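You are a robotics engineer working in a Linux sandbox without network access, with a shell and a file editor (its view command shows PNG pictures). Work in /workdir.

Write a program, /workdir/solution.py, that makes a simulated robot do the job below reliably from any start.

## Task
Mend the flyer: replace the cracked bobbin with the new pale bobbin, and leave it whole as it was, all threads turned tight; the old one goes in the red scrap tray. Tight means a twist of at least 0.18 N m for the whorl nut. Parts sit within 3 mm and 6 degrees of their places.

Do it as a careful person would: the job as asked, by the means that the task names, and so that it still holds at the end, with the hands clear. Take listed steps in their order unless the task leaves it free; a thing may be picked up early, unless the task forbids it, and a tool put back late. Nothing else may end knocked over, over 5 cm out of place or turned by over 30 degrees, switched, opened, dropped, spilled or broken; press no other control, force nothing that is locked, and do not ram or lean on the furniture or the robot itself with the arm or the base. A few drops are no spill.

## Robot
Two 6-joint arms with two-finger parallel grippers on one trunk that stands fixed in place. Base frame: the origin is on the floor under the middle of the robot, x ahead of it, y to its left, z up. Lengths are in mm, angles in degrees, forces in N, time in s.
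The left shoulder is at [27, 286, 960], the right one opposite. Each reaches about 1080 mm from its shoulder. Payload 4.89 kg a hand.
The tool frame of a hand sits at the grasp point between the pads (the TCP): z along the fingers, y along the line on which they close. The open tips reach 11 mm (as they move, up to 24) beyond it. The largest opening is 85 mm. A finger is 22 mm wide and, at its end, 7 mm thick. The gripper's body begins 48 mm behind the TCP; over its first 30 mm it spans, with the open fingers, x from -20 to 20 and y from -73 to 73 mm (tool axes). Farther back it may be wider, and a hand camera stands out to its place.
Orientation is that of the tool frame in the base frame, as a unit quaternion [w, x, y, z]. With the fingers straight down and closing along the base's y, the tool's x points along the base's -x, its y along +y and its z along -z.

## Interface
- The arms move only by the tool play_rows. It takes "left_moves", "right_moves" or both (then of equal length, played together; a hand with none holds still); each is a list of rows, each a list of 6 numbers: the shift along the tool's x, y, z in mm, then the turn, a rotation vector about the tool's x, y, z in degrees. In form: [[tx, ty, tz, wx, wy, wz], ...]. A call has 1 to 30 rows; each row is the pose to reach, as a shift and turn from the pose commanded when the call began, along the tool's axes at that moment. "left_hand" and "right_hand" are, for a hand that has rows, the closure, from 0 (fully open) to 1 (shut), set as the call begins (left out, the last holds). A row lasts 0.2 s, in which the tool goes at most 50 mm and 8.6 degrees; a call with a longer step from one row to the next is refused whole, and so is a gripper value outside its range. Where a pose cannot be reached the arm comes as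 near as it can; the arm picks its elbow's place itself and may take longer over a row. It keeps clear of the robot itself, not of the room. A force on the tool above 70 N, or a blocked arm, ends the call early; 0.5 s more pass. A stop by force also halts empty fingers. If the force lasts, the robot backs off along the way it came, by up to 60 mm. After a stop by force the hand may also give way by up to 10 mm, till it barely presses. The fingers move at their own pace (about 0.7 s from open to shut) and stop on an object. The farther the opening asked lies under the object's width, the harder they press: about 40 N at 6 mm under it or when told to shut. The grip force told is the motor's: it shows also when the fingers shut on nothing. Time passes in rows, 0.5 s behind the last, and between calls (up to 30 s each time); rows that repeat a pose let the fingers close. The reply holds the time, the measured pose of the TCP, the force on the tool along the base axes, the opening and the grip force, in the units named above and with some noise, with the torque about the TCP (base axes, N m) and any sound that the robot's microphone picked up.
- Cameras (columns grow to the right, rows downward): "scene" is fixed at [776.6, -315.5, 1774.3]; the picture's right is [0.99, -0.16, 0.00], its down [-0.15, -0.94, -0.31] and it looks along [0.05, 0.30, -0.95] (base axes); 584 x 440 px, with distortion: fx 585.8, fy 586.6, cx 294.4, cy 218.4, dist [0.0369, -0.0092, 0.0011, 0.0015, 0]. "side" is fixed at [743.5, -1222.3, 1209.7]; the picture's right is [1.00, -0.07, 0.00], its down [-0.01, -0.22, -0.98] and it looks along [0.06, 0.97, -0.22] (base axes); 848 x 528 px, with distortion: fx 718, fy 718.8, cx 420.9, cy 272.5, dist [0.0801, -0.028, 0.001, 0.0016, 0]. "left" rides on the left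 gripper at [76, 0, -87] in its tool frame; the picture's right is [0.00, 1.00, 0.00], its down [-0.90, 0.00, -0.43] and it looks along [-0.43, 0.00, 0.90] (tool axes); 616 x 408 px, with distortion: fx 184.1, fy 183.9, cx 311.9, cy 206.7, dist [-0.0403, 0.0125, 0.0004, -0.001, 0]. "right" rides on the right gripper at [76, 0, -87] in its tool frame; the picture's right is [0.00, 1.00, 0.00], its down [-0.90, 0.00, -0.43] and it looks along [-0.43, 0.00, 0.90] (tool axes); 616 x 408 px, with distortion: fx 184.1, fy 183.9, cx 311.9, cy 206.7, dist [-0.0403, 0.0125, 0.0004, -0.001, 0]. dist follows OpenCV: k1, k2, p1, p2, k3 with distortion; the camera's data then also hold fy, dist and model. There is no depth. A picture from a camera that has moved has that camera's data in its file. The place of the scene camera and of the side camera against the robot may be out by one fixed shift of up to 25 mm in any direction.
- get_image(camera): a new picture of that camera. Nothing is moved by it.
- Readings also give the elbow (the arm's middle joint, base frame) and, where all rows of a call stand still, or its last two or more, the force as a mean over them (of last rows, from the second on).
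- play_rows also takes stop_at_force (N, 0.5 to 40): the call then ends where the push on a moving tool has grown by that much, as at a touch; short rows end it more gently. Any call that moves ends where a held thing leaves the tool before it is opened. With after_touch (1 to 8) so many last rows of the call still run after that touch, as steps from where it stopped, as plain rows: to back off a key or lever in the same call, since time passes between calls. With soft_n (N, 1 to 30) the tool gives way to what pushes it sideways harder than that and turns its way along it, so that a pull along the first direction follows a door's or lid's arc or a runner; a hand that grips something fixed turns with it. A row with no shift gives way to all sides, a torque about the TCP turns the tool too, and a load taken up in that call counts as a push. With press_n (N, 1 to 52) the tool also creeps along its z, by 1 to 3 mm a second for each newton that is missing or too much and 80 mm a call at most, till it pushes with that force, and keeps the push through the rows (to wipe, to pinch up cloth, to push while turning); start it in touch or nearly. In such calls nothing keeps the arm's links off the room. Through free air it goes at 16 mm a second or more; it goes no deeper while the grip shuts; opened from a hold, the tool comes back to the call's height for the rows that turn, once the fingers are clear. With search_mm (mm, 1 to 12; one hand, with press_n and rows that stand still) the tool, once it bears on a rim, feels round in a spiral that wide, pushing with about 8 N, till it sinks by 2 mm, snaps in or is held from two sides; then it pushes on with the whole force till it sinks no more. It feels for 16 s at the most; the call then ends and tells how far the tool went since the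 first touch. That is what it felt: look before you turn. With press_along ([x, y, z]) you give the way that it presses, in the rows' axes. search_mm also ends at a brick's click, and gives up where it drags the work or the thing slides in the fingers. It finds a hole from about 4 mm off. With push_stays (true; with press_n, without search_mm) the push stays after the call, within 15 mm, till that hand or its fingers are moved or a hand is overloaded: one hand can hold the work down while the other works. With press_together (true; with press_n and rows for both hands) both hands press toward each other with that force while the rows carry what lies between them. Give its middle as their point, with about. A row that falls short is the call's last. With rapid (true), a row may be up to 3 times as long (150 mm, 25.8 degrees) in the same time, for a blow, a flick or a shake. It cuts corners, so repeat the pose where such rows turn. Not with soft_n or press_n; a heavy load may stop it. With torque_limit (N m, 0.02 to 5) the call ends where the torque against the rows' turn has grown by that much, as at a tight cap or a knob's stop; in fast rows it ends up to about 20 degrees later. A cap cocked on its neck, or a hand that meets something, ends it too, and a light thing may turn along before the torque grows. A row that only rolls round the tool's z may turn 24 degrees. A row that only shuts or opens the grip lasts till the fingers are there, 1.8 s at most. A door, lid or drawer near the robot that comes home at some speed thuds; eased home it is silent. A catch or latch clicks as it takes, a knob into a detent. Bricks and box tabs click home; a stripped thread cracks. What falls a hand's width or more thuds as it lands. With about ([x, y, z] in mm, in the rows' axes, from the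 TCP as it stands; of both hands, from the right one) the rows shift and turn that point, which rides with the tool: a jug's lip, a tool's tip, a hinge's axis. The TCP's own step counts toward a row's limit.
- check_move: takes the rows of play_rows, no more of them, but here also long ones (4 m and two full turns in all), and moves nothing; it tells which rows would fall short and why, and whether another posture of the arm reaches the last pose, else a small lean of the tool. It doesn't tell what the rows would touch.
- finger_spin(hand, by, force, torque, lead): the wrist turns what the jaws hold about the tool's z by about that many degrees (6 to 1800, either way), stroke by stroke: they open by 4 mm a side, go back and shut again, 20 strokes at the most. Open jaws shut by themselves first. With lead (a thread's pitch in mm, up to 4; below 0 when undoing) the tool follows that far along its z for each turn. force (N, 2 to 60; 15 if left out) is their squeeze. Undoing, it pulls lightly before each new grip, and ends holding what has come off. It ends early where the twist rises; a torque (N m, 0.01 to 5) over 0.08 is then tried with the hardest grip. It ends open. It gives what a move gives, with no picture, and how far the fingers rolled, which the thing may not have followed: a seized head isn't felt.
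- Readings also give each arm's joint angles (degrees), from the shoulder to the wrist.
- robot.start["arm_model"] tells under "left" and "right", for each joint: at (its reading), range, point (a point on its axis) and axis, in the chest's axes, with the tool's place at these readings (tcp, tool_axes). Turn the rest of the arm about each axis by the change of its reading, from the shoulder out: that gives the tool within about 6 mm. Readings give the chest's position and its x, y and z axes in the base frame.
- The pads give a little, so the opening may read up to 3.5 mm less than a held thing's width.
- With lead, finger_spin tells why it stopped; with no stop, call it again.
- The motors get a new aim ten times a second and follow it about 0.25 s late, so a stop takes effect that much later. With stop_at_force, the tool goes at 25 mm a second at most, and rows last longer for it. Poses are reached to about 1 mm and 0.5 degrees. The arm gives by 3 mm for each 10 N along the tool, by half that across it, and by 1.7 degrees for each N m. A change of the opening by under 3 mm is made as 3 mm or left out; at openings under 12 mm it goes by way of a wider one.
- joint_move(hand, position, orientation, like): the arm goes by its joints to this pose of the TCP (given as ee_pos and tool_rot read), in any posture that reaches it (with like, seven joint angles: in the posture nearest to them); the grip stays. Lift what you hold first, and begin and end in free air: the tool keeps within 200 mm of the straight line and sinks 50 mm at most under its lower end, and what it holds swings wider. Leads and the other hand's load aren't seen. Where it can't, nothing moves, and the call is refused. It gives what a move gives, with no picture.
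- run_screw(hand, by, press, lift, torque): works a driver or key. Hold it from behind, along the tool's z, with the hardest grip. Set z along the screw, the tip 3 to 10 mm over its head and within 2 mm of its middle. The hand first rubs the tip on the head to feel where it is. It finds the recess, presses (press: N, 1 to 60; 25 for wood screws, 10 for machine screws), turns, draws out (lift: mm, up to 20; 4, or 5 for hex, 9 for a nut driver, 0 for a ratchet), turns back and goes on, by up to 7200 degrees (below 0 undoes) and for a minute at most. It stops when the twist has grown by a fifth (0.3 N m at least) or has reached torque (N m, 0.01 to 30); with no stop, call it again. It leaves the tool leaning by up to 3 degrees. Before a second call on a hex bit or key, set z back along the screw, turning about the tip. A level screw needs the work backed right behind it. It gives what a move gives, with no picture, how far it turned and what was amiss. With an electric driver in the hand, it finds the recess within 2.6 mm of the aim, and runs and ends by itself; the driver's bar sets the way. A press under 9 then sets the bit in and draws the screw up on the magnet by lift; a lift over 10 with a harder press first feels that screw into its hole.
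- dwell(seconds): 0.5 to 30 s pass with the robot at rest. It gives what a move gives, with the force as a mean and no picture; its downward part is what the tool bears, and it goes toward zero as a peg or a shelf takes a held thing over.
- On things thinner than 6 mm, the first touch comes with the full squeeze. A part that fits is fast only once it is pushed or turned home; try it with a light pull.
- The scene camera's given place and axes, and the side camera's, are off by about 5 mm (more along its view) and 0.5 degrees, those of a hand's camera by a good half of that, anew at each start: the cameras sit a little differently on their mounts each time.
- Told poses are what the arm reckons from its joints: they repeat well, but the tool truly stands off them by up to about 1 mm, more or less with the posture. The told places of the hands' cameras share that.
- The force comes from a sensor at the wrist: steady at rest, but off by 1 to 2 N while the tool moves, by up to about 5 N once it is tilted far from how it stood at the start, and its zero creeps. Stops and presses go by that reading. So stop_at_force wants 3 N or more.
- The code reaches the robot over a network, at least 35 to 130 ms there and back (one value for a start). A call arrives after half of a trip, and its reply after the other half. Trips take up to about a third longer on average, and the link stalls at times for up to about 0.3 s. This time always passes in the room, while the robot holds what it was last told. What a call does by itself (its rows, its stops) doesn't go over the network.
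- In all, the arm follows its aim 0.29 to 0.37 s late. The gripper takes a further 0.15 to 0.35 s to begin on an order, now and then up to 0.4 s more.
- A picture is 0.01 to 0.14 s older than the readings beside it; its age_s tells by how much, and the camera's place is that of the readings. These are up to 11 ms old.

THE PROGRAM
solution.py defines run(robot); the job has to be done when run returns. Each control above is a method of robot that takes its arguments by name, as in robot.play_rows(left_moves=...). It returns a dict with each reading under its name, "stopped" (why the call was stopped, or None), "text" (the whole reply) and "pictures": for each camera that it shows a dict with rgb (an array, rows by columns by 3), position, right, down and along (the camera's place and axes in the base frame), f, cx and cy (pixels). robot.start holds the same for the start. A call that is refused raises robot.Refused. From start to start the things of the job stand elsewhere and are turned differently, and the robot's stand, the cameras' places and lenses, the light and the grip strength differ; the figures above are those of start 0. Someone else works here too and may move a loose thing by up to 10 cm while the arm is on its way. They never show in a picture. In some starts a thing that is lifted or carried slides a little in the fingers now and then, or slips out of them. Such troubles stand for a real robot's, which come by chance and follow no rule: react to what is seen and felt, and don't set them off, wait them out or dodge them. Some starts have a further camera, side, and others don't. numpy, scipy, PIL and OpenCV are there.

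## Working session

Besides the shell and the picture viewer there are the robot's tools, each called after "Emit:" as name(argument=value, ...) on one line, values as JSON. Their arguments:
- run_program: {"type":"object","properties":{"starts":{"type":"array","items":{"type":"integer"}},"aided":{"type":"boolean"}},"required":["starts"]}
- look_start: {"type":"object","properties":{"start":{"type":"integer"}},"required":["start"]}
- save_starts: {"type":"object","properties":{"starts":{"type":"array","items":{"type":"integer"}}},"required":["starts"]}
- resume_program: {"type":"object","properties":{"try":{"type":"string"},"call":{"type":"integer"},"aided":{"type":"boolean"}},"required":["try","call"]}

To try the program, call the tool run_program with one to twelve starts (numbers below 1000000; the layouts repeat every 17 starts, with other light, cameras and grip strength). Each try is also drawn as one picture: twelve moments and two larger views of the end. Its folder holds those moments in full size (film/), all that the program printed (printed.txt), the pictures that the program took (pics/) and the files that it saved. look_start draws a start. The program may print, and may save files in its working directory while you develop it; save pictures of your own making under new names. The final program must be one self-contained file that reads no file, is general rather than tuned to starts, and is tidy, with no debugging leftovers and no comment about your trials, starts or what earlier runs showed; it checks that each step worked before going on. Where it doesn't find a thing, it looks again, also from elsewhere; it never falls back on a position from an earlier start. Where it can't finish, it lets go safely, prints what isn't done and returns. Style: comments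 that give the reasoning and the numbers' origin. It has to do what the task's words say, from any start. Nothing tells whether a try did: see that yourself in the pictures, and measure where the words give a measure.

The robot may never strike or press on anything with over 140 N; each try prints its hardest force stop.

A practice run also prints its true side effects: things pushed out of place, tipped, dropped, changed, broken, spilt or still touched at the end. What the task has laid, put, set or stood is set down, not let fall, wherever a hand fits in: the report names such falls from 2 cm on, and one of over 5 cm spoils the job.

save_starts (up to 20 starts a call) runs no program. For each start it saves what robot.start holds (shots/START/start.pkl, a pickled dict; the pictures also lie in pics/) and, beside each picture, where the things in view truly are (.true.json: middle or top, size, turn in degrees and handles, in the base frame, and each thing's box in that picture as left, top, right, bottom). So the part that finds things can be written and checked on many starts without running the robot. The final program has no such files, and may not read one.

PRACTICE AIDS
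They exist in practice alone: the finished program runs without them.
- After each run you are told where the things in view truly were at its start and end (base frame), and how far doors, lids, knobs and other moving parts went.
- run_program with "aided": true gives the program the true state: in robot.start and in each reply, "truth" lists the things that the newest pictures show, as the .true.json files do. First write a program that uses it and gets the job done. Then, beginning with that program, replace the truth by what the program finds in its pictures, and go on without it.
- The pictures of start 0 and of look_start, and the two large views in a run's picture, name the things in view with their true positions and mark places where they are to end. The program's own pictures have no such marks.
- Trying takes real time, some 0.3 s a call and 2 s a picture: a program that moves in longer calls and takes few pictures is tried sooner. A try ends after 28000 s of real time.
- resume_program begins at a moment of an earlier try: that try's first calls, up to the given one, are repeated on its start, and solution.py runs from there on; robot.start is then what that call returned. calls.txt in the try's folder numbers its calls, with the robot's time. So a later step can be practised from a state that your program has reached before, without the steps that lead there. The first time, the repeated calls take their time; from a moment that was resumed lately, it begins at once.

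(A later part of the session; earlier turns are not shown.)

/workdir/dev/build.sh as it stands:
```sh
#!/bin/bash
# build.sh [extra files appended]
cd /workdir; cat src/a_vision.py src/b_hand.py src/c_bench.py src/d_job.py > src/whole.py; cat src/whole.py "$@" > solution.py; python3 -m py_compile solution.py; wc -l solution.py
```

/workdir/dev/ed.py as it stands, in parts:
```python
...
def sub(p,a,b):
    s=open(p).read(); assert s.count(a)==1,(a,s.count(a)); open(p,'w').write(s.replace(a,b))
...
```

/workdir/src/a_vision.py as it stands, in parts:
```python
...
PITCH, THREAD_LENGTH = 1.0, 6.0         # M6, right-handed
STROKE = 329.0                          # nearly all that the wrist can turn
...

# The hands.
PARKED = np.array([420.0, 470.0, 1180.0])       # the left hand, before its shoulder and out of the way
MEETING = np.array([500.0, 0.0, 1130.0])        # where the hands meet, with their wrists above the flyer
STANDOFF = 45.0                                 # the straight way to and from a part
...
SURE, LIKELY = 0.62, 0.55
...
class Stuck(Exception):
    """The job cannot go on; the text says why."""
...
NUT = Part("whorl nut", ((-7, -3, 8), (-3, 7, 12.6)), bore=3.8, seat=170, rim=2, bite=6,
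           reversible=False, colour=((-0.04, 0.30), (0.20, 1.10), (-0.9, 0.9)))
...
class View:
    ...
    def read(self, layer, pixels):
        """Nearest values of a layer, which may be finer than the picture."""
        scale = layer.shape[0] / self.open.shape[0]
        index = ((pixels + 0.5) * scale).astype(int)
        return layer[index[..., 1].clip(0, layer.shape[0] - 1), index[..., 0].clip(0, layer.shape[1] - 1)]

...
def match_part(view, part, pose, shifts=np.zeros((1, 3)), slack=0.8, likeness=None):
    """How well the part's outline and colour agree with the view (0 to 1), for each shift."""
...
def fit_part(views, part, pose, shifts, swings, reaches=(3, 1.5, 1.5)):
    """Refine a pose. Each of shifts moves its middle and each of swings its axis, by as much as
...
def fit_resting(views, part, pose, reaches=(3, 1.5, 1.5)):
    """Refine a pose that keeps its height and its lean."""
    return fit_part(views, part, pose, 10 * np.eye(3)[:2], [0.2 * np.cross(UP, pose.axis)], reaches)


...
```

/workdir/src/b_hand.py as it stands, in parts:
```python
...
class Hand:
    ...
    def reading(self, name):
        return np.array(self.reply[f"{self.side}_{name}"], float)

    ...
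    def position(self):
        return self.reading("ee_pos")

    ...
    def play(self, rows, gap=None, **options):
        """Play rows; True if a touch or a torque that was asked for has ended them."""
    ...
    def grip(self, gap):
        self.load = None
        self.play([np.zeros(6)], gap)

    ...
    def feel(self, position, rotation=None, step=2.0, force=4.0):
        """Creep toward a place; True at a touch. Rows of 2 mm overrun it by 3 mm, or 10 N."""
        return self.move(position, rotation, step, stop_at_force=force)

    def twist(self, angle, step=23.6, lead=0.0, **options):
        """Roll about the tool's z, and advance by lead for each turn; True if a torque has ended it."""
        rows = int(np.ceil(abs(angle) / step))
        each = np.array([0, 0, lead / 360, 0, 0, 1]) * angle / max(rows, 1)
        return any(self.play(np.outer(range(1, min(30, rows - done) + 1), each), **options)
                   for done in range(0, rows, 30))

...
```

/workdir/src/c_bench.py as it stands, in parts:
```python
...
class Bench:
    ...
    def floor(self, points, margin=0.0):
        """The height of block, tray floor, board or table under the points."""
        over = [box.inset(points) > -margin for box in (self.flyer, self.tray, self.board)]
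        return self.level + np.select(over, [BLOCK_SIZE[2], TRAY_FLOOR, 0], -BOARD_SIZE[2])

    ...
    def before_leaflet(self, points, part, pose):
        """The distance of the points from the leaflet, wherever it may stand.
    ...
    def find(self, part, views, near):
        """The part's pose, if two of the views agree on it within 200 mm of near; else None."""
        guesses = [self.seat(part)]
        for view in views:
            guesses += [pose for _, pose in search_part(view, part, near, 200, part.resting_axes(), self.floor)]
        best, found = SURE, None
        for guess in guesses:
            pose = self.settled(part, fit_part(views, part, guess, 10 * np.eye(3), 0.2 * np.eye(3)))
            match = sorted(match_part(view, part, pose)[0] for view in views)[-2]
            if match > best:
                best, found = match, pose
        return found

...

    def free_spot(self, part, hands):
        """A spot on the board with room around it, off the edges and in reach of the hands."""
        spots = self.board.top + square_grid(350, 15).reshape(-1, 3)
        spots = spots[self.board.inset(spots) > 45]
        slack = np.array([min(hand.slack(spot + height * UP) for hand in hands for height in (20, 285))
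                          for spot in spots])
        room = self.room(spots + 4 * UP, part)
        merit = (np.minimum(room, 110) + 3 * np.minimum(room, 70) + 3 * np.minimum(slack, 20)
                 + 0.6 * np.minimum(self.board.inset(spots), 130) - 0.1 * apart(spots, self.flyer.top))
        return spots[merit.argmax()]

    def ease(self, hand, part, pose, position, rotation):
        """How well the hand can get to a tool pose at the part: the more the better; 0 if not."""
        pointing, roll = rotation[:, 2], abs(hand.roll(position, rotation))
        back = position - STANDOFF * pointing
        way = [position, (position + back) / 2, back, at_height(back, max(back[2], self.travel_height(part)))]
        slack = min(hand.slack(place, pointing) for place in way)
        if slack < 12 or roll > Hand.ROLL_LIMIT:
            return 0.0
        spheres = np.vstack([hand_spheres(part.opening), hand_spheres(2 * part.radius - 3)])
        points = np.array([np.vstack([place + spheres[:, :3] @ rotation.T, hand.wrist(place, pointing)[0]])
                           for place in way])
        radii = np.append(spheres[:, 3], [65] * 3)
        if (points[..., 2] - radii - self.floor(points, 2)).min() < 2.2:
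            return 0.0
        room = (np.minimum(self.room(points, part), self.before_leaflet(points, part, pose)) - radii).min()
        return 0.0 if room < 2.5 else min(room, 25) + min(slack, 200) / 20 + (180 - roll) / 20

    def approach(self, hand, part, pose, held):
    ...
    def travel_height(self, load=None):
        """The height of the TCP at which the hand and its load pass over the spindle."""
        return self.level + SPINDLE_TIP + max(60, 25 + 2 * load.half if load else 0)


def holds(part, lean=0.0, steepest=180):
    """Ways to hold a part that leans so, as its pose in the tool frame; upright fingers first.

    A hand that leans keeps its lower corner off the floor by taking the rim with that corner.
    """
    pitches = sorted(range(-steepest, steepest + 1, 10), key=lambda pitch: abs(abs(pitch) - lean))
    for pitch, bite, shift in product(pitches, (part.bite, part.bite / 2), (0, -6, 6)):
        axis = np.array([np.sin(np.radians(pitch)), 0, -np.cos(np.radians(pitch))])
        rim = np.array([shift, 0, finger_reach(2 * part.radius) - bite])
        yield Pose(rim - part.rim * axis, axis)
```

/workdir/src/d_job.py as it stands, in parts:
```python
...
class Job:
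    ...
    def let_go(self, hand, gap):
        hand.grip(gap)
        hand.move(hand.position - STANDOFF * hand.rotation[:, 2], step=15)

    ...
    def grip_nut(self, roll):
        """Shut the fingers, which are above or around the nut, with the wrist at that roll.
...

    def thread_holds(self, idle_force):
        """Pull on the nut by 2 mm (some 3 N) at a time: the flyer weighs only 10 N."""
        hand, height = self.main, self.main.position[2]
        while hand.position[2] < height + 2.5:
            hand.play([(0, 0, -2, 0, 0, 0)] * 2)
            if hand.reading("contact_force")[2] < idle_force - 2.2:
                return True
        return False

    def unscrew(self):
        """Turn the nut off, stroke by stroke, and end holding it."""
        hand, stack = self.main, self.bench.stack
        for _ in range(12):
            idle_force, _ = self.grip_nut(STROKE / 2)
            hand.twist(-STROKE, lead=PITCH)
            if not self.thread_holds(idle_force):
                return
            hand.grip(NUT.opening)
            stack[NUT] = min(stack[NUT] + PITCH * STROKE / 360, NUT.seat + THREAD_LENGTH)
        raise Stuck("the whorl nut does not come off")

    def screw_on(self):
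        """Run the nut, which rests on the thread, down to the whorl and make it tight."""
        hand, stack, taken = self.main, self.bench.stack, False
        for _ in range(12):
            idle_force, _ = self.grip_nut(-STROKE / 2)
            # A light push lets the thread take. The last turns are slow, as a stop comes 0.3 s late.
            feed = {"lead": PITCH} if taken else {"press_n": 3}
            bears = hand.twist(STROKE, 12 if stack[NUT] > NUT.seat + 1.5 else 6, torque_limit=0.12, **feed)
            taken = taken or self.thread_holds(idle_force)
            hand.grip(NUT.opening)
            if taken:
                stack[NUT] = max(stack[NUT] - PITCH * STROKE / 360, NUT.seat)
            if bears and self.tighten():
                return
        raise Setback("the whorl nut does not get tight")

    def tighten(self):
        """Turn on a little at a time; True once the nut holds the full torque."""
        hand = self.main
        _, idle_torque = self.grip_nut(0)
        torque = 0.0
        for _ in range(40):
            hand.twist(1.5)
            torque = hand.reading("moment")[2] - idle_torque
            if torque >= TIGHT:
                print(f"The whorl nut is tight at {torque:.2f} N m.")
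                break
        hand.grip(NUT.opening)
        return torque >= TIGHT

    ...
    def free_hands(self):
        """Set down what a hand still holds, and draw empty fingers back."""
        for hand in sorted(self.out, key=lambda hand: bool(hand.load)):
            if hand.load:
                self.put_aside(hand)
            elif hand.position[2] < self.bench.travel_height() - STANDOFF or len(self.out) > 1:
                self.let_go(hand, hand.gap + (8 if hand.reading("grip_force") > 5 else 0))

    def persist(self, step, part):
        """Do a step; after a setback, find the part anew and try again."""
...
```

```bash
cd /workdir && cat dev/ed.py && cat > /tmp/e1.py <<'EOF'
import sys; sys.path.insert(0,'dev')
from ed import *
sub(C, "(part.bite, part.bite / 2)", "(part.bite, part.bite / 3)")
sub(C, """        if (points[..., 2] - radii - self.floor(points, 2)).min() < 2.2:
            return 0.0
        room = (np.minimum(self.room(points, part), self.before_leaflet(points, part, pose)) - radii).min()
        return 0.0 if room < 2.5 else min(room, 25) + min(slack, 200) / 20 + (180 - roll) / 20
""", """        # A loaded hand has to make do with the hold it has got; it lowers its load by feel.
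        radii += -2 if hand.load else 2.2
        room = (np.minimum(self.room(points, part), self.before_leaflet(points, part, pose)) - radii).min()
        if min(room, (points[..., 2] - radii - self.floor(points, 2)).min()) < 0:
            return 0.0
        return min(room, 25) + min(slack, 200) / 20 + (180 - roll) / 20
""")
s=open(C).read()
a=s.index("        best, found = SURE, None\n"); b=s.index("    def free_spot")
s=s[:a]+'''        best, found = 0, None
        for guess in guesses:
            # Mostly it lies level. A pose in which it leans on something must fit clearly better.
            level = fit_resting(views, part, guess)
            propped = fit_part(views, part, guess, 10 * np.eye(3), 0.2 * np.eye(3))
            for pose, credit in ((level, 0.08), (propped, 0)):
                match = sorted(match_part(view, part, pose)[0] for view in views)[-2]
                if match > SURE and match + credit > best:
                    best, found = match + credit, pose
        if found and part.reversible and found.axis[2] < 0:
            found.axis = -found.axis
        return found

'''+s[b:]
open(C,'w').write(s)

s=open(D).read()
a=s.index("    def thread_holds"); b=s.index("    def screw_on")
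s=s[:a]+'''    def thread_holds(self, idle_force):
        """Pull on the nut, and go on pulling if it holds: lightly, as the flyer weighs only 10 N."""
        hand = self.main
        for rise in (0, 2, 2, 2):
            hand.push(-rise)
            if hand.reading("contact_force")[2] < idle_force - 2.2:
                return True
        return False

    def unscrew(self):
        """Turn the nut off, stroke by stroke, and end holding it."""
        hand, stack = self.main, self.bench.stack
        for _ in range(12):
            idle_force, _ = self.grip_nut(STROKE / 2)
            loosening = 45 if stack[NUT] < NUT.seat + 0.5 else 0
            if loosening:
                hand.push(HOLD_DOWN)
                hand.twist(-loosening, 6)
                hand.push(-HOLD_DOWN)
            # Under the pull the nut lifts clear at the end of the thread, where it might jam.
            if not self.thread_holds(idle_force):
                return
            hand.twist(loosening - STROKE, lead=PITCH, torque_limit=0.15)
            if not self.thread_holds(idle_force):
                return
            hand.grip(NUT.opening)
            stack[NUT] = min(stack[NUT] + PITCH * STROKE / 360, NUT.seat + THREAD_LENGTH)
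        raise Stuck("the whorl nut does not come off")

'''+s[b:]
open(D,'w').write(s)
sub(D, """        torque = 0.0
        for _ in range(40):
""", """        torque = 0.0
        hand.push(HOLD_DOWN)
        for _ in range(40):
""")
sub(D, """                break
        hand.grip(NUT.opening)
""", """                break
        hand.push(-HOLD_DOWN)
        hand.grip(NUT.opening)
""")
sub(D, """            elif hand.position[2] < self.bench.travel_height() - STANDOFF or len(self.out) > 1:
                self.let_go(hand, hand.gap + (8 if hand.reading("grip_force") > 5 else 0))
""", """            else:
                self.let_go(hand, hand.gap + (8 if hand.reading("grip_force") > 5 else 0))
""")
sub(B, """    def twist(self""", '''    def push(self, depth):
        """Aim deeper along the fingers, and stand still for a mean of the force: 1.7 N for each mm."""
        self.play([(0, 0, depth, 0, 0, 0)] * 2)

    def twist(self''')
sub(A, """
# The hands.
""", """HOLD_DOWN = 4.0                         # a push of 7 N: by its weight alone the flyer slips at 0.4 N m

# The hands.
""")
EOF
python /tmp/e1.py
cat > dev/s_drop.py <<'EOF'
# forced drops: open the fingers during chosen carries
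import random as _random
_state = {}
def _hook(P, side, kw):
    if 'rng' not in _state:
        _state['rng'] = _random.Random(str(P.start['left_ee_pos']) + str(P.start['right_contact_force'])); _state['n'] = 0; _state['seen'] = set()
    h = {x.side: x for x in P.job.hands}[side]
    who = [f.name for f in _tb.extract_stack()]
    if not h.load or 'rearrange' in who or 'put_aside' in who or 'travel' not in who: return
    key = (h.load.name, 'slide_on' in who)
    if key in _state['seen'] or _state['n'] >= 4: return
    if _state['rng'].random() < 0.3:
        _state['seen'].add(key); _state['n'] += 1
        print('FORCED DROP', h.load.name, h.position)
        rows = kw[side + '_moves']
        kw[side + '_hand'] = max(0.0, 1 - (h.gap + 8) / 85)
        kw[side + '_moves'] = (rows + [rows[-1]] * 4)[:30]
        return kw
EOF
dev/build.sh dev/harness.py dev/s_drop.py && python -c "import solution" && cat dev/sum.sh
```

```text
A,B,C,D=['/workdir/src/'+n for n in('a_vision.py','b_hand.py','c_bench.py','d_job.py')]
def sub(p,a,b):
    s=open(p).read(); assert s.count(a)==1,(a,s.count(a)); open(p,'w').write(s.replace(a,b))
def between(p,a,z,b):
    s=open(p).read(); assert s.count(a)==1,(a,s.count(a)); i=s.index(a); j=s.index(z,i+1); open(p,'w').write(s[:i]+b+s[j:])
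1434 solution.py
#!/bin/bash
for d in /workdir/runs/$1*; do echo "== ${d##*/}: $(grep -v '^   \.\|^\[\|^STOP' $d/out.txt | cut -c1-${2:-170} | sed 's/The flyer is mended.*/OK/; s/The whorl nut is tight at//' | tr '\n' '|') taps $(grep -c 'move<slide_on<put_on' $d/out.txt)"; done
```

Emit:
run_program(starts=[17,18,19,20,21,22,23,24,25,26,27,28], aided=true)

```text
start 17: the program ran to its end; ended at 806 s after 266 calls; force stops 0; side effects: flyer worn was dropped, not set down; picture: runs/011_start17/film.png
truly, at the start (base frame, mm): spinning flyer middle [764.0, -48.0, 836.0], turned -45.0 degrees; pale bobbin middle [856.0, 84.0, 788.0], turned 9.0 degrees; nylon spacer middle [768.0, -43.0, 888.0], turned -45.0 degrees; grooved whorl middle [768.0, -43.0, 902.0], turned -45.0 degrees; whorl nut middle [768.0, -43.0, 918.0], turned -45.0 degrees; cracked bobbin middle [768.0, -43.0, 844.0], turned -45.0 degrees; red scrap tray top [953.0, -110.0, 752.0], turned -137.0 degrees
truly, at the end (base frame, mm): spinning flyer middle [768.0, -38.0, 836.0], turned 175.0 degrees; pale bobbin middle [856.0, 84.0, 788.0], turned 9.0 degrees; nylon spacer middle [740.0, 91.0, 752.0], turned -171.0 degrees; grooved whorl middle [620.0, 210.0, 757.0], turned -158.0 degrees; whorl nut middle [650.0, 105.0, 755.0], turned -87.0 degrees; cracked bobbin middle [975.0, -194.0, 786.0], turned 52.0 degrees; red scrap tray top [954.0, -110.0, 752.0], turned -137.0 degrees

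start 18: the program ran to its end; ended at 753 s after 219 calls; force stops 0; side effects: none; picture: runs/011_start18/film.png
truly, at the start (base frame, mm): spinning flyer middle [724.0, -13.0, 836.0], turned -41.0 degrees; pale bobbin middle [599.0, 256.0, 788.0], turned -136.0 degrees; nylon spacer middle [728.0, -8.0, 888.0], turned -41.0 degrees; grooved whorl middle [728.0, -8.0, 902.0], turned -41.0 degrees; whorl nut middle [728.0, -8.0, 918.0], turned -41.0 degrees; cracked bobbin middle [728.0, -8.0, 844.0], turned -41.0 degrees; red scrap tray top [905.0, -112.0, 752.0], turned -134.0 degrees; flyer leaflet middle [978.0, 237.0, 873.0], turned -50.0 degrees
truly, at the end (base frame, mm): spinning flyer middle [723.0, -15.0, 836.0], turned -22.0 degrees; pale bobbin middle [599.0, 256.0, 788.0], turned -136.0 degrees; nylon spacer middle [726.0, -10.0, 888.0], turned -22.0 degrees; grooved whorl middle [726.0, -10.0, 902.0], turned -22.0 degrees; whorl nut middle [609.0, 218.0, 761.0], turned 96.0 degrees; cracked bobbin middle [726.0, -9.0, 844.0], turned -22.0 degrees; red scrap tray top [905.0, -112.0, 752.0], turned -134.0 degrees

start 19: the program ran to its end; ended at 1123 s after 441 calls; force stops 0; side effects: none; picture: runs/011_start19/film.png
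truly, at the start (base frame, mm): spinning flyer middle [571.0, 34.0, 836.0], turned -92.0 degrees; pale bobbin middle [633.0, 186.0, 788.0], turned 16.0 degrees; nylon spacer middle [578.0, 34.0, 888.0], turned -92.0 degrees; grooved whorl middle [578.0, 34.0, 902.0], turned -92.0 degrees; whorl nut middle [578.0, 34.0, 918.0], turned -92.0 degrees; cracked bobbin middle [578.0, 34.0, 844.0], turned -92.0 degrees; red scrap tray top [871.0, -79.0, 752.0], turned -131.0 degrees
truly, at the end (base frame, mm): spinning flyer middle [569.0, 34.0, 836.0], turned -91.0 degrees; pale bobbin middle [576.0, 34.0, 844.0], turned -40.0 degrees; nylon spacer middle [576.0, 33.0, 888.0], turned -168.0 degrees; grooved whorl middle [576.0, 33.0, 902.0], turned 94.0 degrees; whorl nut middle [576.0, 34.0, 918.0], turned 178.0 degrees; cracked bobbin middle [871.0, -80.0, 792.0], turned -30.0 degrees; red scrap tray top [871.0, -79.0, 752.0], turned -131.0 degrees

start 20: the program ran to its end; ended at 1035 s after 428 calls; force stops 0; side effects: none; picture: runs/011_start20/film.png
truly, at the start (base frame, mm): spinning flyer middle [774.0, -63.0, 836.0], turned -55.0 degrees; pale bobbin middle [820.0, 126.0, 788.0], turned -27.0 degrees; nylon spacer middle [779.0, -59.0, 888.0], turned -55.0 degrees; grooved whorl middle [779.0, -59.0, 902.0], turned -55.0 degrees; whorl nut middle [779.0, -59.0, 918.0], turned -55.0 degrees; cracked bobbin middle [779.0, -59.0, 844.0], turned -55.0 degrees; red scrap tray top [1008.0, -133.0, 752.0], turned -133.0 degrees
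truly, at the end (base frame, mm): spinning flyer middle [775.0, -63.0, 836.0], turned -51.0 degrees; pale bobbin middle [780.0, -60.0, 844.0], turned -104.0 degrees; nylon spacer middle [781.0, -59.0, 888.0], turned -63.0 degrees; grooved whorl middle [780.0, -60.0, 902.0], turned -46.0 degrees; whorl nut middle [780.0, -59.0, 918.0], turned -148.0 degrees; cracked bobbin middle [1005.0, -134.0, 792.0], turned 1.0 degrees; red scrap tray top [1008.0, -133.0, 752.0], turned -133.0 degrees

start 21: the program ran to its end; ended at 1213 s after 466 calls; force stops 0; side effects: none; picture: runs/011_start21/film.png
truly, at the start (base frame, mm): spinning flyer middle [459.0, -477.0, 836.0], turned -130.0 degrees; pale bobbin middle [494.0, -318.0, 788.0], turned 117.0 degrees; nylon spacer middle [464.0, -481.0, 888.0], turned -130.0 degrees; grooved whorl middle [464.0, -481.0, 902.0], turned -130.0 degrees; whorl nut middle [464.0, -481.0, 918.0], turned -130.0 degrees; cracked bobbin middle [464.0, -481.0, 844.0], turned -130.0 degrees; red scrap tray top [486.0, -684.0, 752.0], turned 180.0 degrees; blue work board middle [438.0, -443.0, 744.0], turned -90.0 degrees
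truly, at the end (base frame, mm): spinning flyer middle [458.0, -477.0, 836.0], turned -114.0 degrees; pale bobbin middle [464.0, -480.0, 844.0], turned 26.0 degrees; nylon spacer middle [465.0, -480.0, 888.0], turned -89.0 degrees; grooved whorl middle [464.0, -480.0, 902.0], turned -158.0 degrees; whorl nut middle [464.0, -480.0, 918.0], turned 101.0 degrees; cracked bobbin middle [484.0, -682.0, 792.0], turned 170.0 degrees; red scrap tray top [486.0, -684.0, 752.0], turned 180.0 degrees; blue work board middle [438.0, -443.0, 744.0], turned -90.0 degrees

start 22: the program ran to its end; ended at 637 s after 218 calls; force stops 0; side effects: none; picture: runs/011_start22/film.png
truly, at the start (base frame, mm): spinning flyer middle [836.0, 161.0, 836.0], turned -47.0 degrees; pale bobbin middle [628.0, 354.0, 788.0], turned -19.0 degrees; nylon spacer middle [841.0, 165.0, 888.0], turned -47.0 degrees; grooved whorl middle [841.0, 165.0, 902.0], turned -47.0 degrees; whorl nut middle [841.0, 165.0, 918.0], turned -47.0 degrees; cracked bobbin middle [841.0, 165.0, 844.0], turned -47.0 degrees; red scrap tray top [968.0, -13.0, 752.0], turned -136.0 degrees
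truly, at the end (base frame, mm): spinning flyer middle [834.0, 168.0, 836.0], turned -102.0 degrees; pale bobbin middle [628.0, 354.0, 788.0], turned -19.0 degrees; nylon spacer middle [841.0, 166.0, 888.0], turned -102.0 degrees; grooved whorl middle [841.0, 166.0, 902.0], turned -102.0 degrees; whorl nut middle [644.0, 214.0, 755.0], turned 162.0 degrees; cracked bobbin middle [841.0, 166.0, 844.0], turned -102.0 degrees; red scrap tray top [968.0, -13.0, 752.0], turned -136.0 degrees

start 23: the program ran to its end; ended at 461 s after 158 calls; force stops 0; side effects: flyer nut on the floor; picture: runs/011_start23/film.png
truly, at the start (base frame, mm): spinning flyer middle [819.0, -112.0, 836.0], turned -36.0 degrees; pale bobbin middle [770.0, 150.0, 788.0], turned 86.0 degrees; nylon spacer middle [822.0, -107.0, 888.0], turned -36.0 degrees; grooved whorl middle [822.0, -107.0, 902.0], turned -36.0 degrees; whorl nut middle [822.0, -107.0, 918.0], turned -36.0 degrees; cracked bobbin middle [822.0, -107.0, 844.0], turned -36.0 degrees; red scrap tray top [988.0, -218.0, 752.0], turned -134.0 degrees
truly, at the end (base frame, mm): spinning flyer middle [820.0, -113.0, 836.0], turned -32.0 degrees; pale bobbin middle [770.0, 150.0, 788.0], turned 86.0 degrees; nylon spacer middle [823.0, -107.0, 888.0], turned -32.0 degrees; grooved whorl middle [823.0, -107.0, 902.0], turned -32.0 degrees; whorl nut middle [339.0, 18.0, 7.0], turned -78.0 degrees; cracked bobbin middle [823.0, -107.0, 844.0], turned -32.0 degrees; red scrap tray top [988.0, -218.0, 752.0], turned -134.0 degrees

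start 24: the program ran to its end; ended at 777 s after 254 calls; force stops 0; side effects: none; picture: runs/011_start24/film.png
truly, at the start (base frame, mm): spinning flyer middle [662.0, -153.0, 836.0], turned -88.0 degrees; pale bobbin middle [639.0, 41.0, 788.0], turned -72.0 degrees; nylon spacer middle [669.0, -153.0, 888.0], turned -88.0 degrees; grooved whorl middle [669.0, -153.0, 902.0], turned -87.0 degrees; whorl nut middle [669.0, -153.0, 918.0], turned -87.0 degrees; cracked bobbin middle [669.0, -153.0, 844.0], turned -88.0 degrees; red scrap tray top [855.0, -238.0, 752.0], turned -137.0 degrees
truly, at the end (base frame, mm): spinning flyer middle [662.0, -153.0, 836.0], turned -87.0 degrees; pale bobbin middle [639.0, 41.0, 788.0], turned -72.0 degrees; nylon spacer middle [617.0, -117.0, 782.0], turned -112.0 degrees; grooved whorl middle [520.0, 113.0, 757.0], turned -74.0 degrees; whorl nut middle [519.0, -7.0, 755.0], turned -112.0 degrees; cracked bobbin middle [669.0, -153.0, 844.0], turned -87.0 degrees; red scrap tray top [855.0, -238.0, 752.0], turned -137.0 degrees

start 25: the program ran to its end; ended at 628 s after 199 calls; force stops 0; side effects: none; picture: runs/011_start25/film.png
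truly, at the start (base frame, mm): spinning flyer middle [571.0, -10.0, 836.0], turned 6.0 degrees; pale bobbin middle [579.0, 256.0, 788.0], turned 140.0 degrees; nylon spacer middle [570.0, -4.0, 888.0], turned 6.0 degrees; grooved whorl middle [570.0, -4.0, 902.0], turned 6.0 degrees; whorl nut middle [570.0, -4.0, 918.0], turned 6.0 degrees; cracked bobbin middle [570.0, -4.0, 844.0], turned 6.0 degrees; red scrap tray top [848.0, -155.0, 752.0], turned -135.0 degrees; blue work board middle [644.0, -19.0, 744.0], turned -45.0 degrees
truly, at the end (base frame, mm): spinning flyer middle [573.0, -12.0, 836.0], turned 16.0 degrees; pale bobbin middle [579.0, 256.0, 788.0], turned 140.0 degrees; nylon spacer middle [571.0, -6.0, 888.0], turned 16.0 degrees; grooved whorl middle [571.0, -6.0, 902.0], turned 17.0 degrees; whorl nut middle [429.0, 84.0, 761.0], turned -4.0 degrees; cracked bobbin middle [571.0, -6.0, 844.0], turned 16.0 degrees; red scrap tray top [848.0, -155.0, 752.0], turned -135.0 degrees

start 26: the program did not end by itself; ended at 215 s after 119 calls; force stops 0; side effects: none; picture: runs/011_start26/film.png
truly, at the start (base frame, mm): spinning flyer middle [693.0, -88.0, 836.0], turned -92.0 degrees; pale bobbin middle [682.0, 119.0, 788.0], turned -92.0 degrees; nylon spacer middle [699.0, -88.0, 888.0], turned -92.0 degrees; grooved whorl middle [699.0, -88.0, 902.0], turned -92.0 degrees; whorl nut middle [699.0, -88.0, 918.0], turned -92.0 degrees; cracked bobbin middle [699.0, -88.0, 844.0], turned -92.0 degrees; red scrap tray top [944.0, -248.0, 752.0], turned -138.0 degrees
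truly, at the end (base frame, mm): spinning flyer middle [701.0, -81.0, 836.0], turned 152.0 degrees; pale bobbin middle [682.0, 119.0, 788.0], turned -92.0 degrees; nylon spacer middle [698.0, -87.0, 888.0], turned 152.0 degrees; grooved whorl middle [698.0, -87.0, 902.0], turned 152.0 degrees; whorl nut middle [550.0, 30.0, 755.0], turned -136.0 degrees; cracked bobbin middle [698.0, -87.0, 844.0], turned 152.0 degrees; red scrap tray top [943.0, -248.0, 752.0], turned -138.0 degrees; blue work board middle [745.0, -104.0, 744.0], turned -48.0 degrees; scrap tray middle [943.0, -248.0, 763.0], turned -48.0 degrees; flyer leaflet middle [975.0, 174.0, 873.0], turned -51.0 degrees

start 27: the program ran to its end; ended at 589 s after 196 calls; force stops 0; side effects: none; picture: runs/011_start27/film.png
truly, at the start (base frame, mm): spinning flyer middle [715.0, -127.0, 836.0], turned -47.0 degrees; pale bobbin middle [590.0, 114.0, 788.0], turned 174.0 degrees; nylon spacer middle [719.0, -123.0, 888.0], turned -47.0 degrees; grooved whorl middle [719.0, -123.0, 902.0], turned -47.0 degrees; whorl nut middle [719.0, -123.0, 918.0], turned -47.0 degrees; cracked bobbin middle [719.0, -123.0, 844.0], turned -47.0 degrees; red scrap tray top [896.0, -235.0, 752.0], turned -133.0 degrees
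truly, at the end (base frame, mm): spinning flyer middle [734.0, -125.0, 836.0], turned -166.0 degrees; pale bobbin middle [590.0, 114.0, 788.0], turned 174.0 degrees; nylon spacer middle [736.0, -132.0, 888.0], turned -163.0 degrees; grooved whorl middle [736.0, -131.0, 902.0], turned -134.0 degrees; whorl nut middle [537.0, -18.0, 755.0], turned -118.0 degrees; cracked bobbin middle [736.0, -132.0, 844.0], turned -165.0 degrees; red scrap tray top [896.0, -235.0, 752.0], turned -133.0 degrees

start 28: the program ran to its end; ended at 983 s after 398 calls; force stops 0; side effects: none; picture: runs/011_start28/film.png
truly, at the start (base frame, mm): spinning flyer middle [685.0, -18.0, 836.0], turned -97.0 degrees; pale bobbin middle [706.0, 227.0, 788.0], turned -97.0 degrees; nylon spacer middle [692.0, -19.0, 888.0], turned -97.0 degrees; grooved whorl middle [692.0, -19.0, 902.0], turned -97.0 degrees; whorl nut middle [692.0, -19.0, 918.0], turned -97.0 degrees; cracked bobbin middle [692.0, -19.0, 844.0], turned -97.0 degrees; red scrap tray top [935.0, -167.0, 752.0], turned -135.0 degrees
truly, at the end (base frame, mm): spinning flyer middle [686.0, -20.0, 836.0], turned -83.0 degrees; pale bobbin middle [693.0, -19.0, 844.0], turned -54.0 degrees; nylon spacer middle [693.0, -19.0, 888.0], turned -94.0 degrees; grooved whorl middle [692.0, -20.0, 902.0], turned -94.0 degrees; whorl nut middle [692.0, -20.0, 918.0], turned 151.0 degrees; cracked bobbin middle [933.0, -168.0, 792.0], turned -138.0 degrees; red scrap tray top [935.0, -167.0, 752.0], turned -135.0 degrees
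```

```bash
cd /workdir && dev/sum.sh 011 110
```

```text
== 011_start17: FORCED DROP grooved whorl [768.1 -44.6 953.6]|Setback: the grooved whorl is not in the fingers.|FORCED DROP nylon spacer [ 830.6 -224.6  986.9]|NOTE 144 move<travel<set_down heard: thud|Setback: the nylon spacer is not in the fingers.|FORCED DROP cracked bobbin [ 765.8  -44.2 1030.2]|Setback: the cracked bobbin is not in the fingers.|Stopped: the cracked bobbin is nowhere to be seen. Not done: scrap the cracked bobbin, put on the pale bobbin,|cpu 449 calls 266 pics 58 clock 805.9| taps 0
== 011_start18: FORCED DROP whorl nut [727.1  -8.8 984.2]|NOTE 94 move<travel<set_down heard: thud|Setback: the whorl nut is not in the fingers.|Setback: the whorl nut is not where it was.|Stopped: the whorl nut lies where no hand can take it. Not done: take off the whorl nut, take off the grooved |cpu 619 calls 219 pics 60 clock 753.4| taps 0
== 011_start19: FORCED DROP whorl nut [577.8  33.7 956.4]|Setback: the whorl nut is not in the fingers.|FORCED DROP grooved whorl [577.5  34.  985. ]|NOTE 128 move<travel<set_down heard: thud|Setback: the grooved whorl is not in the fingers.|FORCED DROP nylon spacer [577.3  34.1 985.4]|Setback: the nylon spacer is not in the fingers.|FORCED DROP cracked bobbin [ 577.4   36.4 1013.7]|Setback: the cracked bobbin is not in the fingers.|Setback: the pale bobbin is not where it was.| 0.32 N m.|OK|cpu 276 calls 441 pics 76 clock 1123.3| taps 4
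== 011_start20: FORCED DROP whorl nut [779.6 -57.6 957.5]|Setback: the whorl nut is not in the fingers.|FORCED DROP grooved whorl [780.5 -58.6 953.3]|Setback: the grooved whorl is not in the fingers.|FORCED DROP nylon spacer [780.9 -58.6 956.5]|Setback: the nylon spacer is not in the fingers.|FORCED DROP cracked bobbin [ 777.2  -56.5 1013.6]|Setback: the cracked bobbin is not in the fingers.| 0.30 N m.|OK|cpu 192 calls 428 pics 61 clock 1034.6| taps 4
== 011_start21: FORCED DROP whorl nut [ 408.9 -280.7  985.2]|NOTE 94 move<travel<set_down heard: thud|Setback: the whorl nut is not in the fingers.|FORCED DROP grooved whorl [ 463.9 -481.1  985.5]|Setback: the grooved whorl is not in the fingers.|FORCED DROP nylon spacer [ 377.  -324.8  985.5]|NOTE 221 move<travel<set_down heard: thud|Setback: the nylon spacer is not in the fingers.|FORCED DROP cracked bobbin [ 464.2 -480.4 1013.8]|Setback: the cracked bobbin is not in the fingers.|Setback: the nylon spacer is not in the fingers.| 0.30 N m.|OK|cpu 257 calls 466 pics 81 clock 1212.6| taps 7
== 011_start22: FORCED DROP whorl nut [652.3 211.2 984.9]|NOTE 106 move<travel<set_down heard: thud|Setback: the whorl nut is not in the fingers.|Setback: the grooved whorl is not in the fingers.|Stopped: the grooved whorl is nowhere to be seen. Not done: take off the grooved whorl, take off the nylon spa|cpu 307 calls 218 pics 48 clock 636.5| taps 0
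== 011_start23: FORCED DROP whorl nut [ 822.1 -106.1  986.8]|NOTE 88 move<travel<set_down heard: thud, thud, thud|Setback: the whorl nut is not in the fingers.|Stopped: the whorl nut lies where no hand can take it. Not done: take off the whorl nut, take off the grooved |cpu 321 calls 158 pics 36 clock 461.4| taps 0
== 011_start24: FORCED DROP grooved whorl [ 667.9 -152.4  952.5]|Setback: the grooved whorl is not in the fingers.|FORCED DROP nylon spacer [ 668.7 -153.7  985.3]|NOTE 134 move<travel<set_down heard: thud|Setback: the nylon spacer is not in the fingers.|Setback: the nylon spacer is not where it was.|Setback: the nylon spacer is not where it was.|Setback: the nylon spacer is not where it was.|Setback: the nylon spacer is not where it was.|Stopped: the nylon spacer lies where no hand can take it. Not done: take off the nylon spacer, scrap the crack|cpu 296 calls 254 pics 61 clock 777.4| taps 0
== 011_start25: FORCED DROP whorl nut [570.8  -4.3 985.6]|NOTE 87 move<travel<set_down heard: thud|Setback: the whorl nut is not in the fingers.|Setback: the whorl nut is not where it was.|Setback: the whorl nut is not where it was.|Setback: the whorl nut is not where it was.|Setback: the whorl nut is not where it was.|Setback: the whorl nut is not where it was.|Setback: the whorl nut is not where it was.|Stopped: 7 tries with the whorl nut have failed. Not done: take off the whorl nut, take off the grooved whorl,|cpu 466 calls 199 pics 49 clock 628.4| taps 0
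== 011_start26: Setback: the fingers met something on their way to the grooved whorl.| taps 0
== 011_start27: FORCED DROP whorl nut [ 719.7 -123.2  985.1]|NOTE 97 move<travel<set_down heard: thud|Setback: the whorl nut is not in the fingers.|Setback: the grooved whorl is not in the fingers.|Setback: the right arm fell short of [ 705. -145.  970.].|Stopped: the grooved whorl is nowhere to be seen. Not done: take off the grooved whorl, take off the nylon spa|cpu 294 calls 196 pics 43 clock 589.0| taps 0
== 011_start28: FORCED DROP whorl nut [691.9 -17.9 956.2]|Setback: the whorl nut is not in the fingers.|FORCED DROP nylon spacer [691.  -18.7 956.4]|Setback: the nylon spacer is not in the fingers.|FORCED DROP grooved whorl [522.5  58.  815. ]|NOTE 278 move<travel<slide_on heard: thud|Setback: the grooved whorl is not in the fingers.| 0.32 N m.|OK|cpu 141 calls 398 pics 56 clock 983.4| taps 15
```

```bash
cd /workdir && awk '$1=="." && $2>=23 && $2<=92' runs/011_start27/out.txt | grep -v 'grip_nut n\|twist<grip_nut' | cut -c1-170
```

```text
   . 23 t48.3 r move<feel<pick n12 p[719.5, -123.7, 937.8] F[0.2, 0.1, 0.5] M0.0 gap41.3/0.0 j-1.7 
   . 26 t52.8 r grip<grip_nut<unscrew n1 p[719.4, -123.3, 937.9] F[0.3, 1.1, 0.7] M-0.04 gap25.7/37.4 j164.6 
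   . 27 t53.9 r push<unscrew<pick n2 p[719.4, -123.3, 937.9] F[-1.1, -0.1, 8.5] M-0.05 gap25.7/38.2 j164.6 
   . 28 t56.2 r <genexpr><twist<unscrew n8 p[719.5, -123.3, 938.0] F[-0.7, 0.5, 8.4] M-0.02 gap25.7/37.4 j119.7 
   . 29 t57.4 r push<unscrew<pick n2 p[719.4, -123.3, 938.0] F[0.5, 0.5, 0.8] M-0.03 gap25.7/37.3 j119.7 
   . 30 t58.5 r push<thread_holds<unscrew n2 p[719.4, -123.3, 938.0] F[0.2, 0.5, 0.4] M-0.02 gap25.7/38.3 j119.7 
   . 31 t59.6 r push<thread_holds<unscrew n2 p[719.4, -123.3, 938.0] F[0.4, 0.6, -5.1] M-0.03 gap25.7/37.9 j119.7 
   . 32 t62.9 r <genexpr><twist<unscrew n13 p[719.6, -124.2, 939.1] F[-0.9, -0.3, -5.7] M-0.02 gap25.7/38.1 j-164.4 
   . 33 t64.0 r push<thread_holds<unscrew n2 p[719.5, -124.4, 939.1] F[-1.2, -0.4, -5.9] M0.0 gap25.7/37.8 j-164.4 
   . 34 t66.2 r grip<unscrew<pick n1 p[719.3, -124.5, 939.0] F[0.1, 0.1, 0.2] M0.0 gap41.6/0.0 j-164.4 
   . 37 t72.4 r grip<grip_nut<unscrew n1 p[719.8, -124.8, 938.1] F[1.0, -2.1, 0.5] M0.01 gap25.7/37.3 j164.2 
   . 38 t73.6 r push<thread_holds<unscrew n2 p[719.8, -124.8, 938.1] F[1.3, -1.7, 0.7] M0.02 gap25.7/38.4 j164.1 
   . 39 t74.7 r push<thread_holds<unscrew n2 p[719.7, -124.7, 938.1] F[1.0, -2.4, -3.6] M0.02 gap25.7/37.7 j164.1 
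   . 40 t78.2 r <genexpr><twist<unscrew n14 p[719.5, -124.0, 939.3] F[2.2, -0.3, -5.9] M-0.02 gap25.7/37.9 j-164.6 
   . 41 t79.3 r push<thread_holds<unscrew n2 p[719.4, -124.2, 939.2] F[2.4, -0.1, -5.6] M-0.03 gap25.7/38.1 j-164.7 
   . 42 t81.0 r grip<unscrew<pick n1 p[718.9, -124.0, 939.1] F[-0.1, 0.2, 0.1] M-0.01 gap41.6/0.1 j-164.6 
   . 45 t87.0 r grip<grip_nut<unscrew n1 p[719.5, -124.0, 939.6] F[0.4, 0.5, 0.2] M0.0 gap25.9/37.3 j164.4 
   . 46 t88.1 r push<thread_holds<unscrew n2 p[719.5, -124.0, 939.6] F[0.7, 0.5, 0.2] M0.01 gap25.9/38.1 j164.4 
   . 47 t89.2 r push<thread_holds<unscrew n2 p[719.5, -124.0, 939.7] F[-0.2, 0.9, -5.1] M0.01 gap25.9/37.6 j164.4 
   . 48 t92.7 r <genexpr><twist<unscrew n14 p[719.4, -123.4, 940.4] F[-0.1, 1.2, -6.2] M-0.02 gap25.9/37.5 j-164.5 
   . 49 t93.8 r push<thread_holds<unscrew n2 p[719.4, -123.4, 940.4] F[0.1, 1.1, -5.9] M0.0 gap25.9/37.6 j-164.4 
   . 50 t95.6 r grip<unscrew<pick n1 p[719.5, -123.3, 940.4] F[0.2, 0.0, -0.1] M-0.01 gap42.1/0.0 j-164.4 
   . 53 t101.5 r grip<grip_nut<unscrew n1 p[719.5, -124.1, 940.2] F[0.8, -0.9, 0.9] M-0.01 gap26.5/37.6 j164.5 
   . 54 t102.6 r push<thread_holds<unscrew n2 p[719.5, -124.1, 940.2] F[0.9, -1.0, 0.6] M-0.01 gap26.5/37.6 j164.5 
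   . 55 t103.8 r push<thread_holds<unscrew n2 p[719.5, -124.1, 940.2] F[0.3, 0.3, -4.9] M-0.01 gap26.5/38.1 j164.5 
   . 56 t107.3 r <genexpr><twist<unscrew n14 p[717.7, -124.1, 941.7] F[-3.5, 0.7, -4.7] M-0.03 gap26.5/37.7 j-164.8 
   . 57 t108.4 r push<thread_holds<unscrew n2 p[718.2, -123.6, 941.9] F[-3.7, 0.5, -4.3] M-0.01 gap26.5/37.6 j-164.9 
   . 58 t110.5 r grip<unscrew<pick n1 p[717.4, -124.0, 941.4] F[-0.1, 0.0, 0.0] M0.0 gap41.3/0.0 j-165.3 
   . 61 t116.3 r grip<grip_nut<unscrew n1 p[719.1, -123.5, 942.3] F[-0.7, 0.9, -0.2] M0.0 gap26.5/37.2 j164.3 
   . 62 t117.4 r push<thread_holds<unscrew n2 p[719.1, -123.6, 942.3] F[-0.8, 0.9, -0.2] M0.0 gap26.5/37.9 j164.3 
   . 63 t118.5 r push<thread_holds<unscrew n2 p[719.1, -123.6, 942.3] F[-0.3, 3.3, -2.3] M-0.02 gap26.5/38.2 j164.3 
   . 64 t119.6 r push<thread_holds<unscrew n2 p[719.1, -123.6, 942.3] F[-0.3, 0.5, -8.3] M0.0 gap26.5/37.1 j164.3 
   . 65 t123.1 r <genexpr><twist<unscrew n14 p[720.1, -124.2, 943.1] F[-0.1, 0.0, -10.3] M0.01 gap26.5/37.7 j-164.7 
   . 66 t124.2 r push<thread_holds<unscrew n2 p[720.1, -124.1, 943.1] F[-0.3, 0.3, -10.1] M0.0 gap26.5/37.7 j-164.7 
   . 67 t126.4 r grip<unscrew<pick n1 p[719.7, -124.1, 942.9] F[0.5, 0.2, 0.1] M-0.01 gap41.3/0.0 j-164.6 
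   . 70 t132.6 r grip<grip_nut<unscrew n1 p[719.5, -123.4, 941.9] F[-1.1, 2.4, 0.1] M0.01 gap26.5/38.0 j164.6 
   . 71 t133.7 r push<thread_holds<unscrew n2 p[719.5, -123.4, 941.9] F[-1.0, 2.2, 0.0] M0.0 gap26.5/38.1 j164.6 
   . 72 t134.8 r push<thread_holds<unscrew n2 p[719.5, -123.4, 942.0] F[-0.3, 0.8, -5.1] M0.01 gap26.5/38.4 j164.6 
   . 73 t138.3 r <genexpr><twist<unscrew n14 p[719.6, -123.4, 943.6] F[2.3, 1.4, -5.7] M-0.04 gap26.5/38.0 j-164.9 
   . 74 t139.4 r push<thread_holds<unscrew n2 p[719.5, -123.4, 943.6] F[2.2, 1.3, -5.9] M-0.04 gap26.5/37.8 j-165.0 
   . 75 t142.0 r grip<unscrew<pick n1 p[720.2, -122.1, 943.2] F[0.1, 0.1, 0.1] M0.0 gap41.3/0.1 j-164.9 
   . 78 t147.9 r grip<grip_nut<unscrew n1 p[719.0, -122.1, 943.9] F[-1.4, 2.8, 0.3] M-0.01 gap25.9/37.7 j164.7 
   . 79 t149.1 r push<thread_holds<unscrew n2 p[719.0, -122.1, 943.9] F[-1.4, 2.7, 0.4] M-0.01 gap25.9/37.4 j164.7 
   . 80 t150.2 r push<thread_holds<unscrew n2 p[718.7, -122.7, 944.2] F[-1.2, 3.7, -1.3] M-0.02 gap25.9/38.2 j164.7 
   . 81 t151.3 r push<thread_holds<unscrew n2 p[718.9, -123.6, 944.2] F[-0.9, 1.2, -8.2] M0.01 gap25.9/37.6 j164.6 
   . 82 t154.8 r <genexpr><twist<unscrew n14 p[719.9, -123.7, 945.3] F[0.1, 0.3, -10.6] M-0.02 gap25.9/37.6 j-164.4 
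   . 83 t155.9 r push<thread_holds<unscrew n2 p[720.0, -123.6, 945.4] F[0.0, 0.1, -10.4] M-0.02 gap25.9/37.2 j-164.3 
   . 84 t158.5 r grip<unscrew<pick n1 p[720.0, -123.5, 944.9] F[0.0, -0.1, 0.0] M-0.01 gap41.3/0.0 j-164.3 
   . 87 t164.5 r grip<grip_nut<unscrew n1 p[719.5, -124.1, 943.4] F[0.8, -0.7, 0.5] M-0.01 gap25.7/37.7 j164.4 
   . 88 t165.6 r push<thread_holds<unscrew n2 p[719.5, -124.1, 943.4] F[0.9, -1.0, 0.4] M-0.03 gap25.7/37.8 j164.4 
   . 89 t166.7 r push<thread_holds<unscrew n2 p[719.5, -124.1, 943.4] F[0.6, 0.4, -5.3] M-0.03 gap25.7/37.7 j164.4 
   . 90 t170.2 r <genexpr><twist<unscrew n14 p[720.0, -123.5, 946.3] F[0.0, 0.3, 0.0] M-0.01 gap25.7/38.4 j-164.7 
   . 91 t171.3 r push<thread_holds<unscrew n2 p[720.0, -123.4, 946.5] F[0.1, 0.1, 0.0] M-0.01 gap25.7/37.5 j-164.6 
   . 92 t172.5 r push<thread_holds<unscrew n2 p[719.8, -123.2, 948.4] F[0.3, 0.2, -0.1] M0.0 gap25.7/37.5 j-164.6 
```

```bash
cd /workdir && tail -5 runs/011_start26/out.txt | cut -c1-220; cat runs/011_start26/printed.txt | tail -20; tail -3 runs/011_start26/calls.txt | cut -c1-200; for s in 19 20 28; do echo == $s; grep -A32 'FORCED DROP whorl nut' runs/011_start$s/out.txt | grep 'unscrew' | cut -c1-150; done
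```

```text
   . 112 t209.6 r move<travel<look_around n17 p[689.9, -60.3, 985.5] F[0.7, 0.2, -0.1] M0.01 gap85.1/0.0 j-135.2 
   . 114 t211.3 r <genexpr><twist<look_around n4 p[689.9, -60.1, 985.4] F[0.5, 0.0, -0.1] M0.0 gap85.1/0.0 j-44.6 
   . 116 t213.0 r <genexpr><twist<look_around n4 p[690.1, -60.2, 985.4] F[0.0, 0.0, -0.2] M0.0 gap85.1/0.0 j45.1 
   . 118 t214.7 r <genexpr><twist<look_around n4 p[690.1, -60.2, 985.8] F[0.6, 0.1, 0.3] M0.0 gap85.1/0.1 j135.2 
[119-119 t214.7] track[Box([ 706.2 -113.9  776.5],61.6)] -> True 
117 213.1 s get_image
118 214.7 s play_rows
119 214.8 s get_image
== 19
   . 103 t185.6 l grip<grip_nut<unscrew n1 p[577.8, 34.3, 943.4] F[0.1, -0.4, 0.6] M0.01 gap25.4/40.7 j-164.4 
   . 104 t187.2 l push<thread_holds<unscrew n2 p[577.8, 34.3, 943.4] F[0.0, -0.8, 0.4] M0.0 gap25.4/40.6 j-164.4 
   . 105 t188.9 l push<thread_holds<unscrew n2 p[577.8, 34.3, 943.4] F[0.1, -0.2, -2.5] M0.0 gap25.4/41.2 j-164.4 
   . 106 t193.0 l <genexpr><twist<unscrew n14 p[577.4, 34.2, 945.8] F[0.6, 0.0, 0.3] M-0.02 gap25.4/41.0 j164.7 
   . 107 t194.7 l push<thread_holds<unscrew n2 p[577.5, 34.2, 946.0] F[0.5, 0.1, 0.5] M-0.01 gap25.4/40.8 j164.6 
   . 108 t196.3 l push<thread_holds<unscrew n2 p[577.3, 34.5, 947.9] F[0.0, 0.8, 0.5] M-0.02 gap25.4/40.5 j164.6 
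   . 109 t198.0 l push<thread_holds<unscrew n2 p[577.3, 34.5, 949.5] F[-0.1, 0.4, 0.1] M-0.02 gap25.4/41.4 j164.6 
   . 110 t199.6 l push<thread_holds<unscrew n2 p[577.2, 34.4, 951.9] F[0.3, 0.9, -0.6] M-0.03 gap25.4/40.7 j164.6 
[100-110 t199.6] unscrew[] -> None 
== 20
   . 103 t180.8 r grip<grip_nut<unscrew n1 p[780.5, -58.9, 943.4] F[-0.4, -0.7, -0.1] M0.01 gap26.0/34.8 j164.7 
   . 104 t182.3 r push<thread_holds<unscrew n2 p[780.4, -58.9, 943.4] F[-0.4, -0.9, 0.0] M0.0 gap26.0/34.6 j164.7 
   . 105 t183.7 r push<thread_holds<unscrew n2 p[780.6, -58.8, 946.0] F[-0.8, 0.0, -1.7] M0.01 gap26.0/35.3 j164.7 
   . 106 t185.1 r push<thread_holds<unscrew n2 p[780.4, -59.0, 947.8] F[-0.7, 0.5, -1.0] M0.0 gap26.0/34.5 j164.6 
   . 107 t186.4 r push<thread_holds<unscrew n2 p[780.5, -59.0, 949.3] F[-0.9, 0.1, -1.2] M0.0 gap26.0/34.9 j164.6 
[100-107 t186.4] unscrew[] -> None 
== 28
   . 104 t196.0 r grip<grip_nut<unscrew n1 p[691.3, -17.9, 943.1] F[-0.2, -0.7, 1.1] M-0.01 gap26.0/34.7 j164.3 
   . 105 t197.8 r push<thread_holds<unscrew n2 p[691.3, -17.9, 943.1] F[-0.7, -0.7, 1.0] M-0.02 gap26.0/35.2 j164.3 
   . 106 t199.5 r push<thread_holds<unscrew n2 p[691.3, -17.8, 945.3] F[0.1, -0.2, 0.1] M-0.02 gap26.0/34.7 j164.3 
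   . 107 t201.1 r push<thread_holds<unscrew n2 p[691.6, -18.0, 947.0] F[-0.4, -0.1, -0.1] M-0.02 gap26.0/34.9 j164.3 
   . 108 t202.8 r push<thread_holds<unscrew n2 p[691.4, -17.8, 949.2] F[0.2, -0.5, -0.9] M0.0 gap26.0/34.5 j164.3 
[101-108 t202.8] unscrew[] -> None 
```

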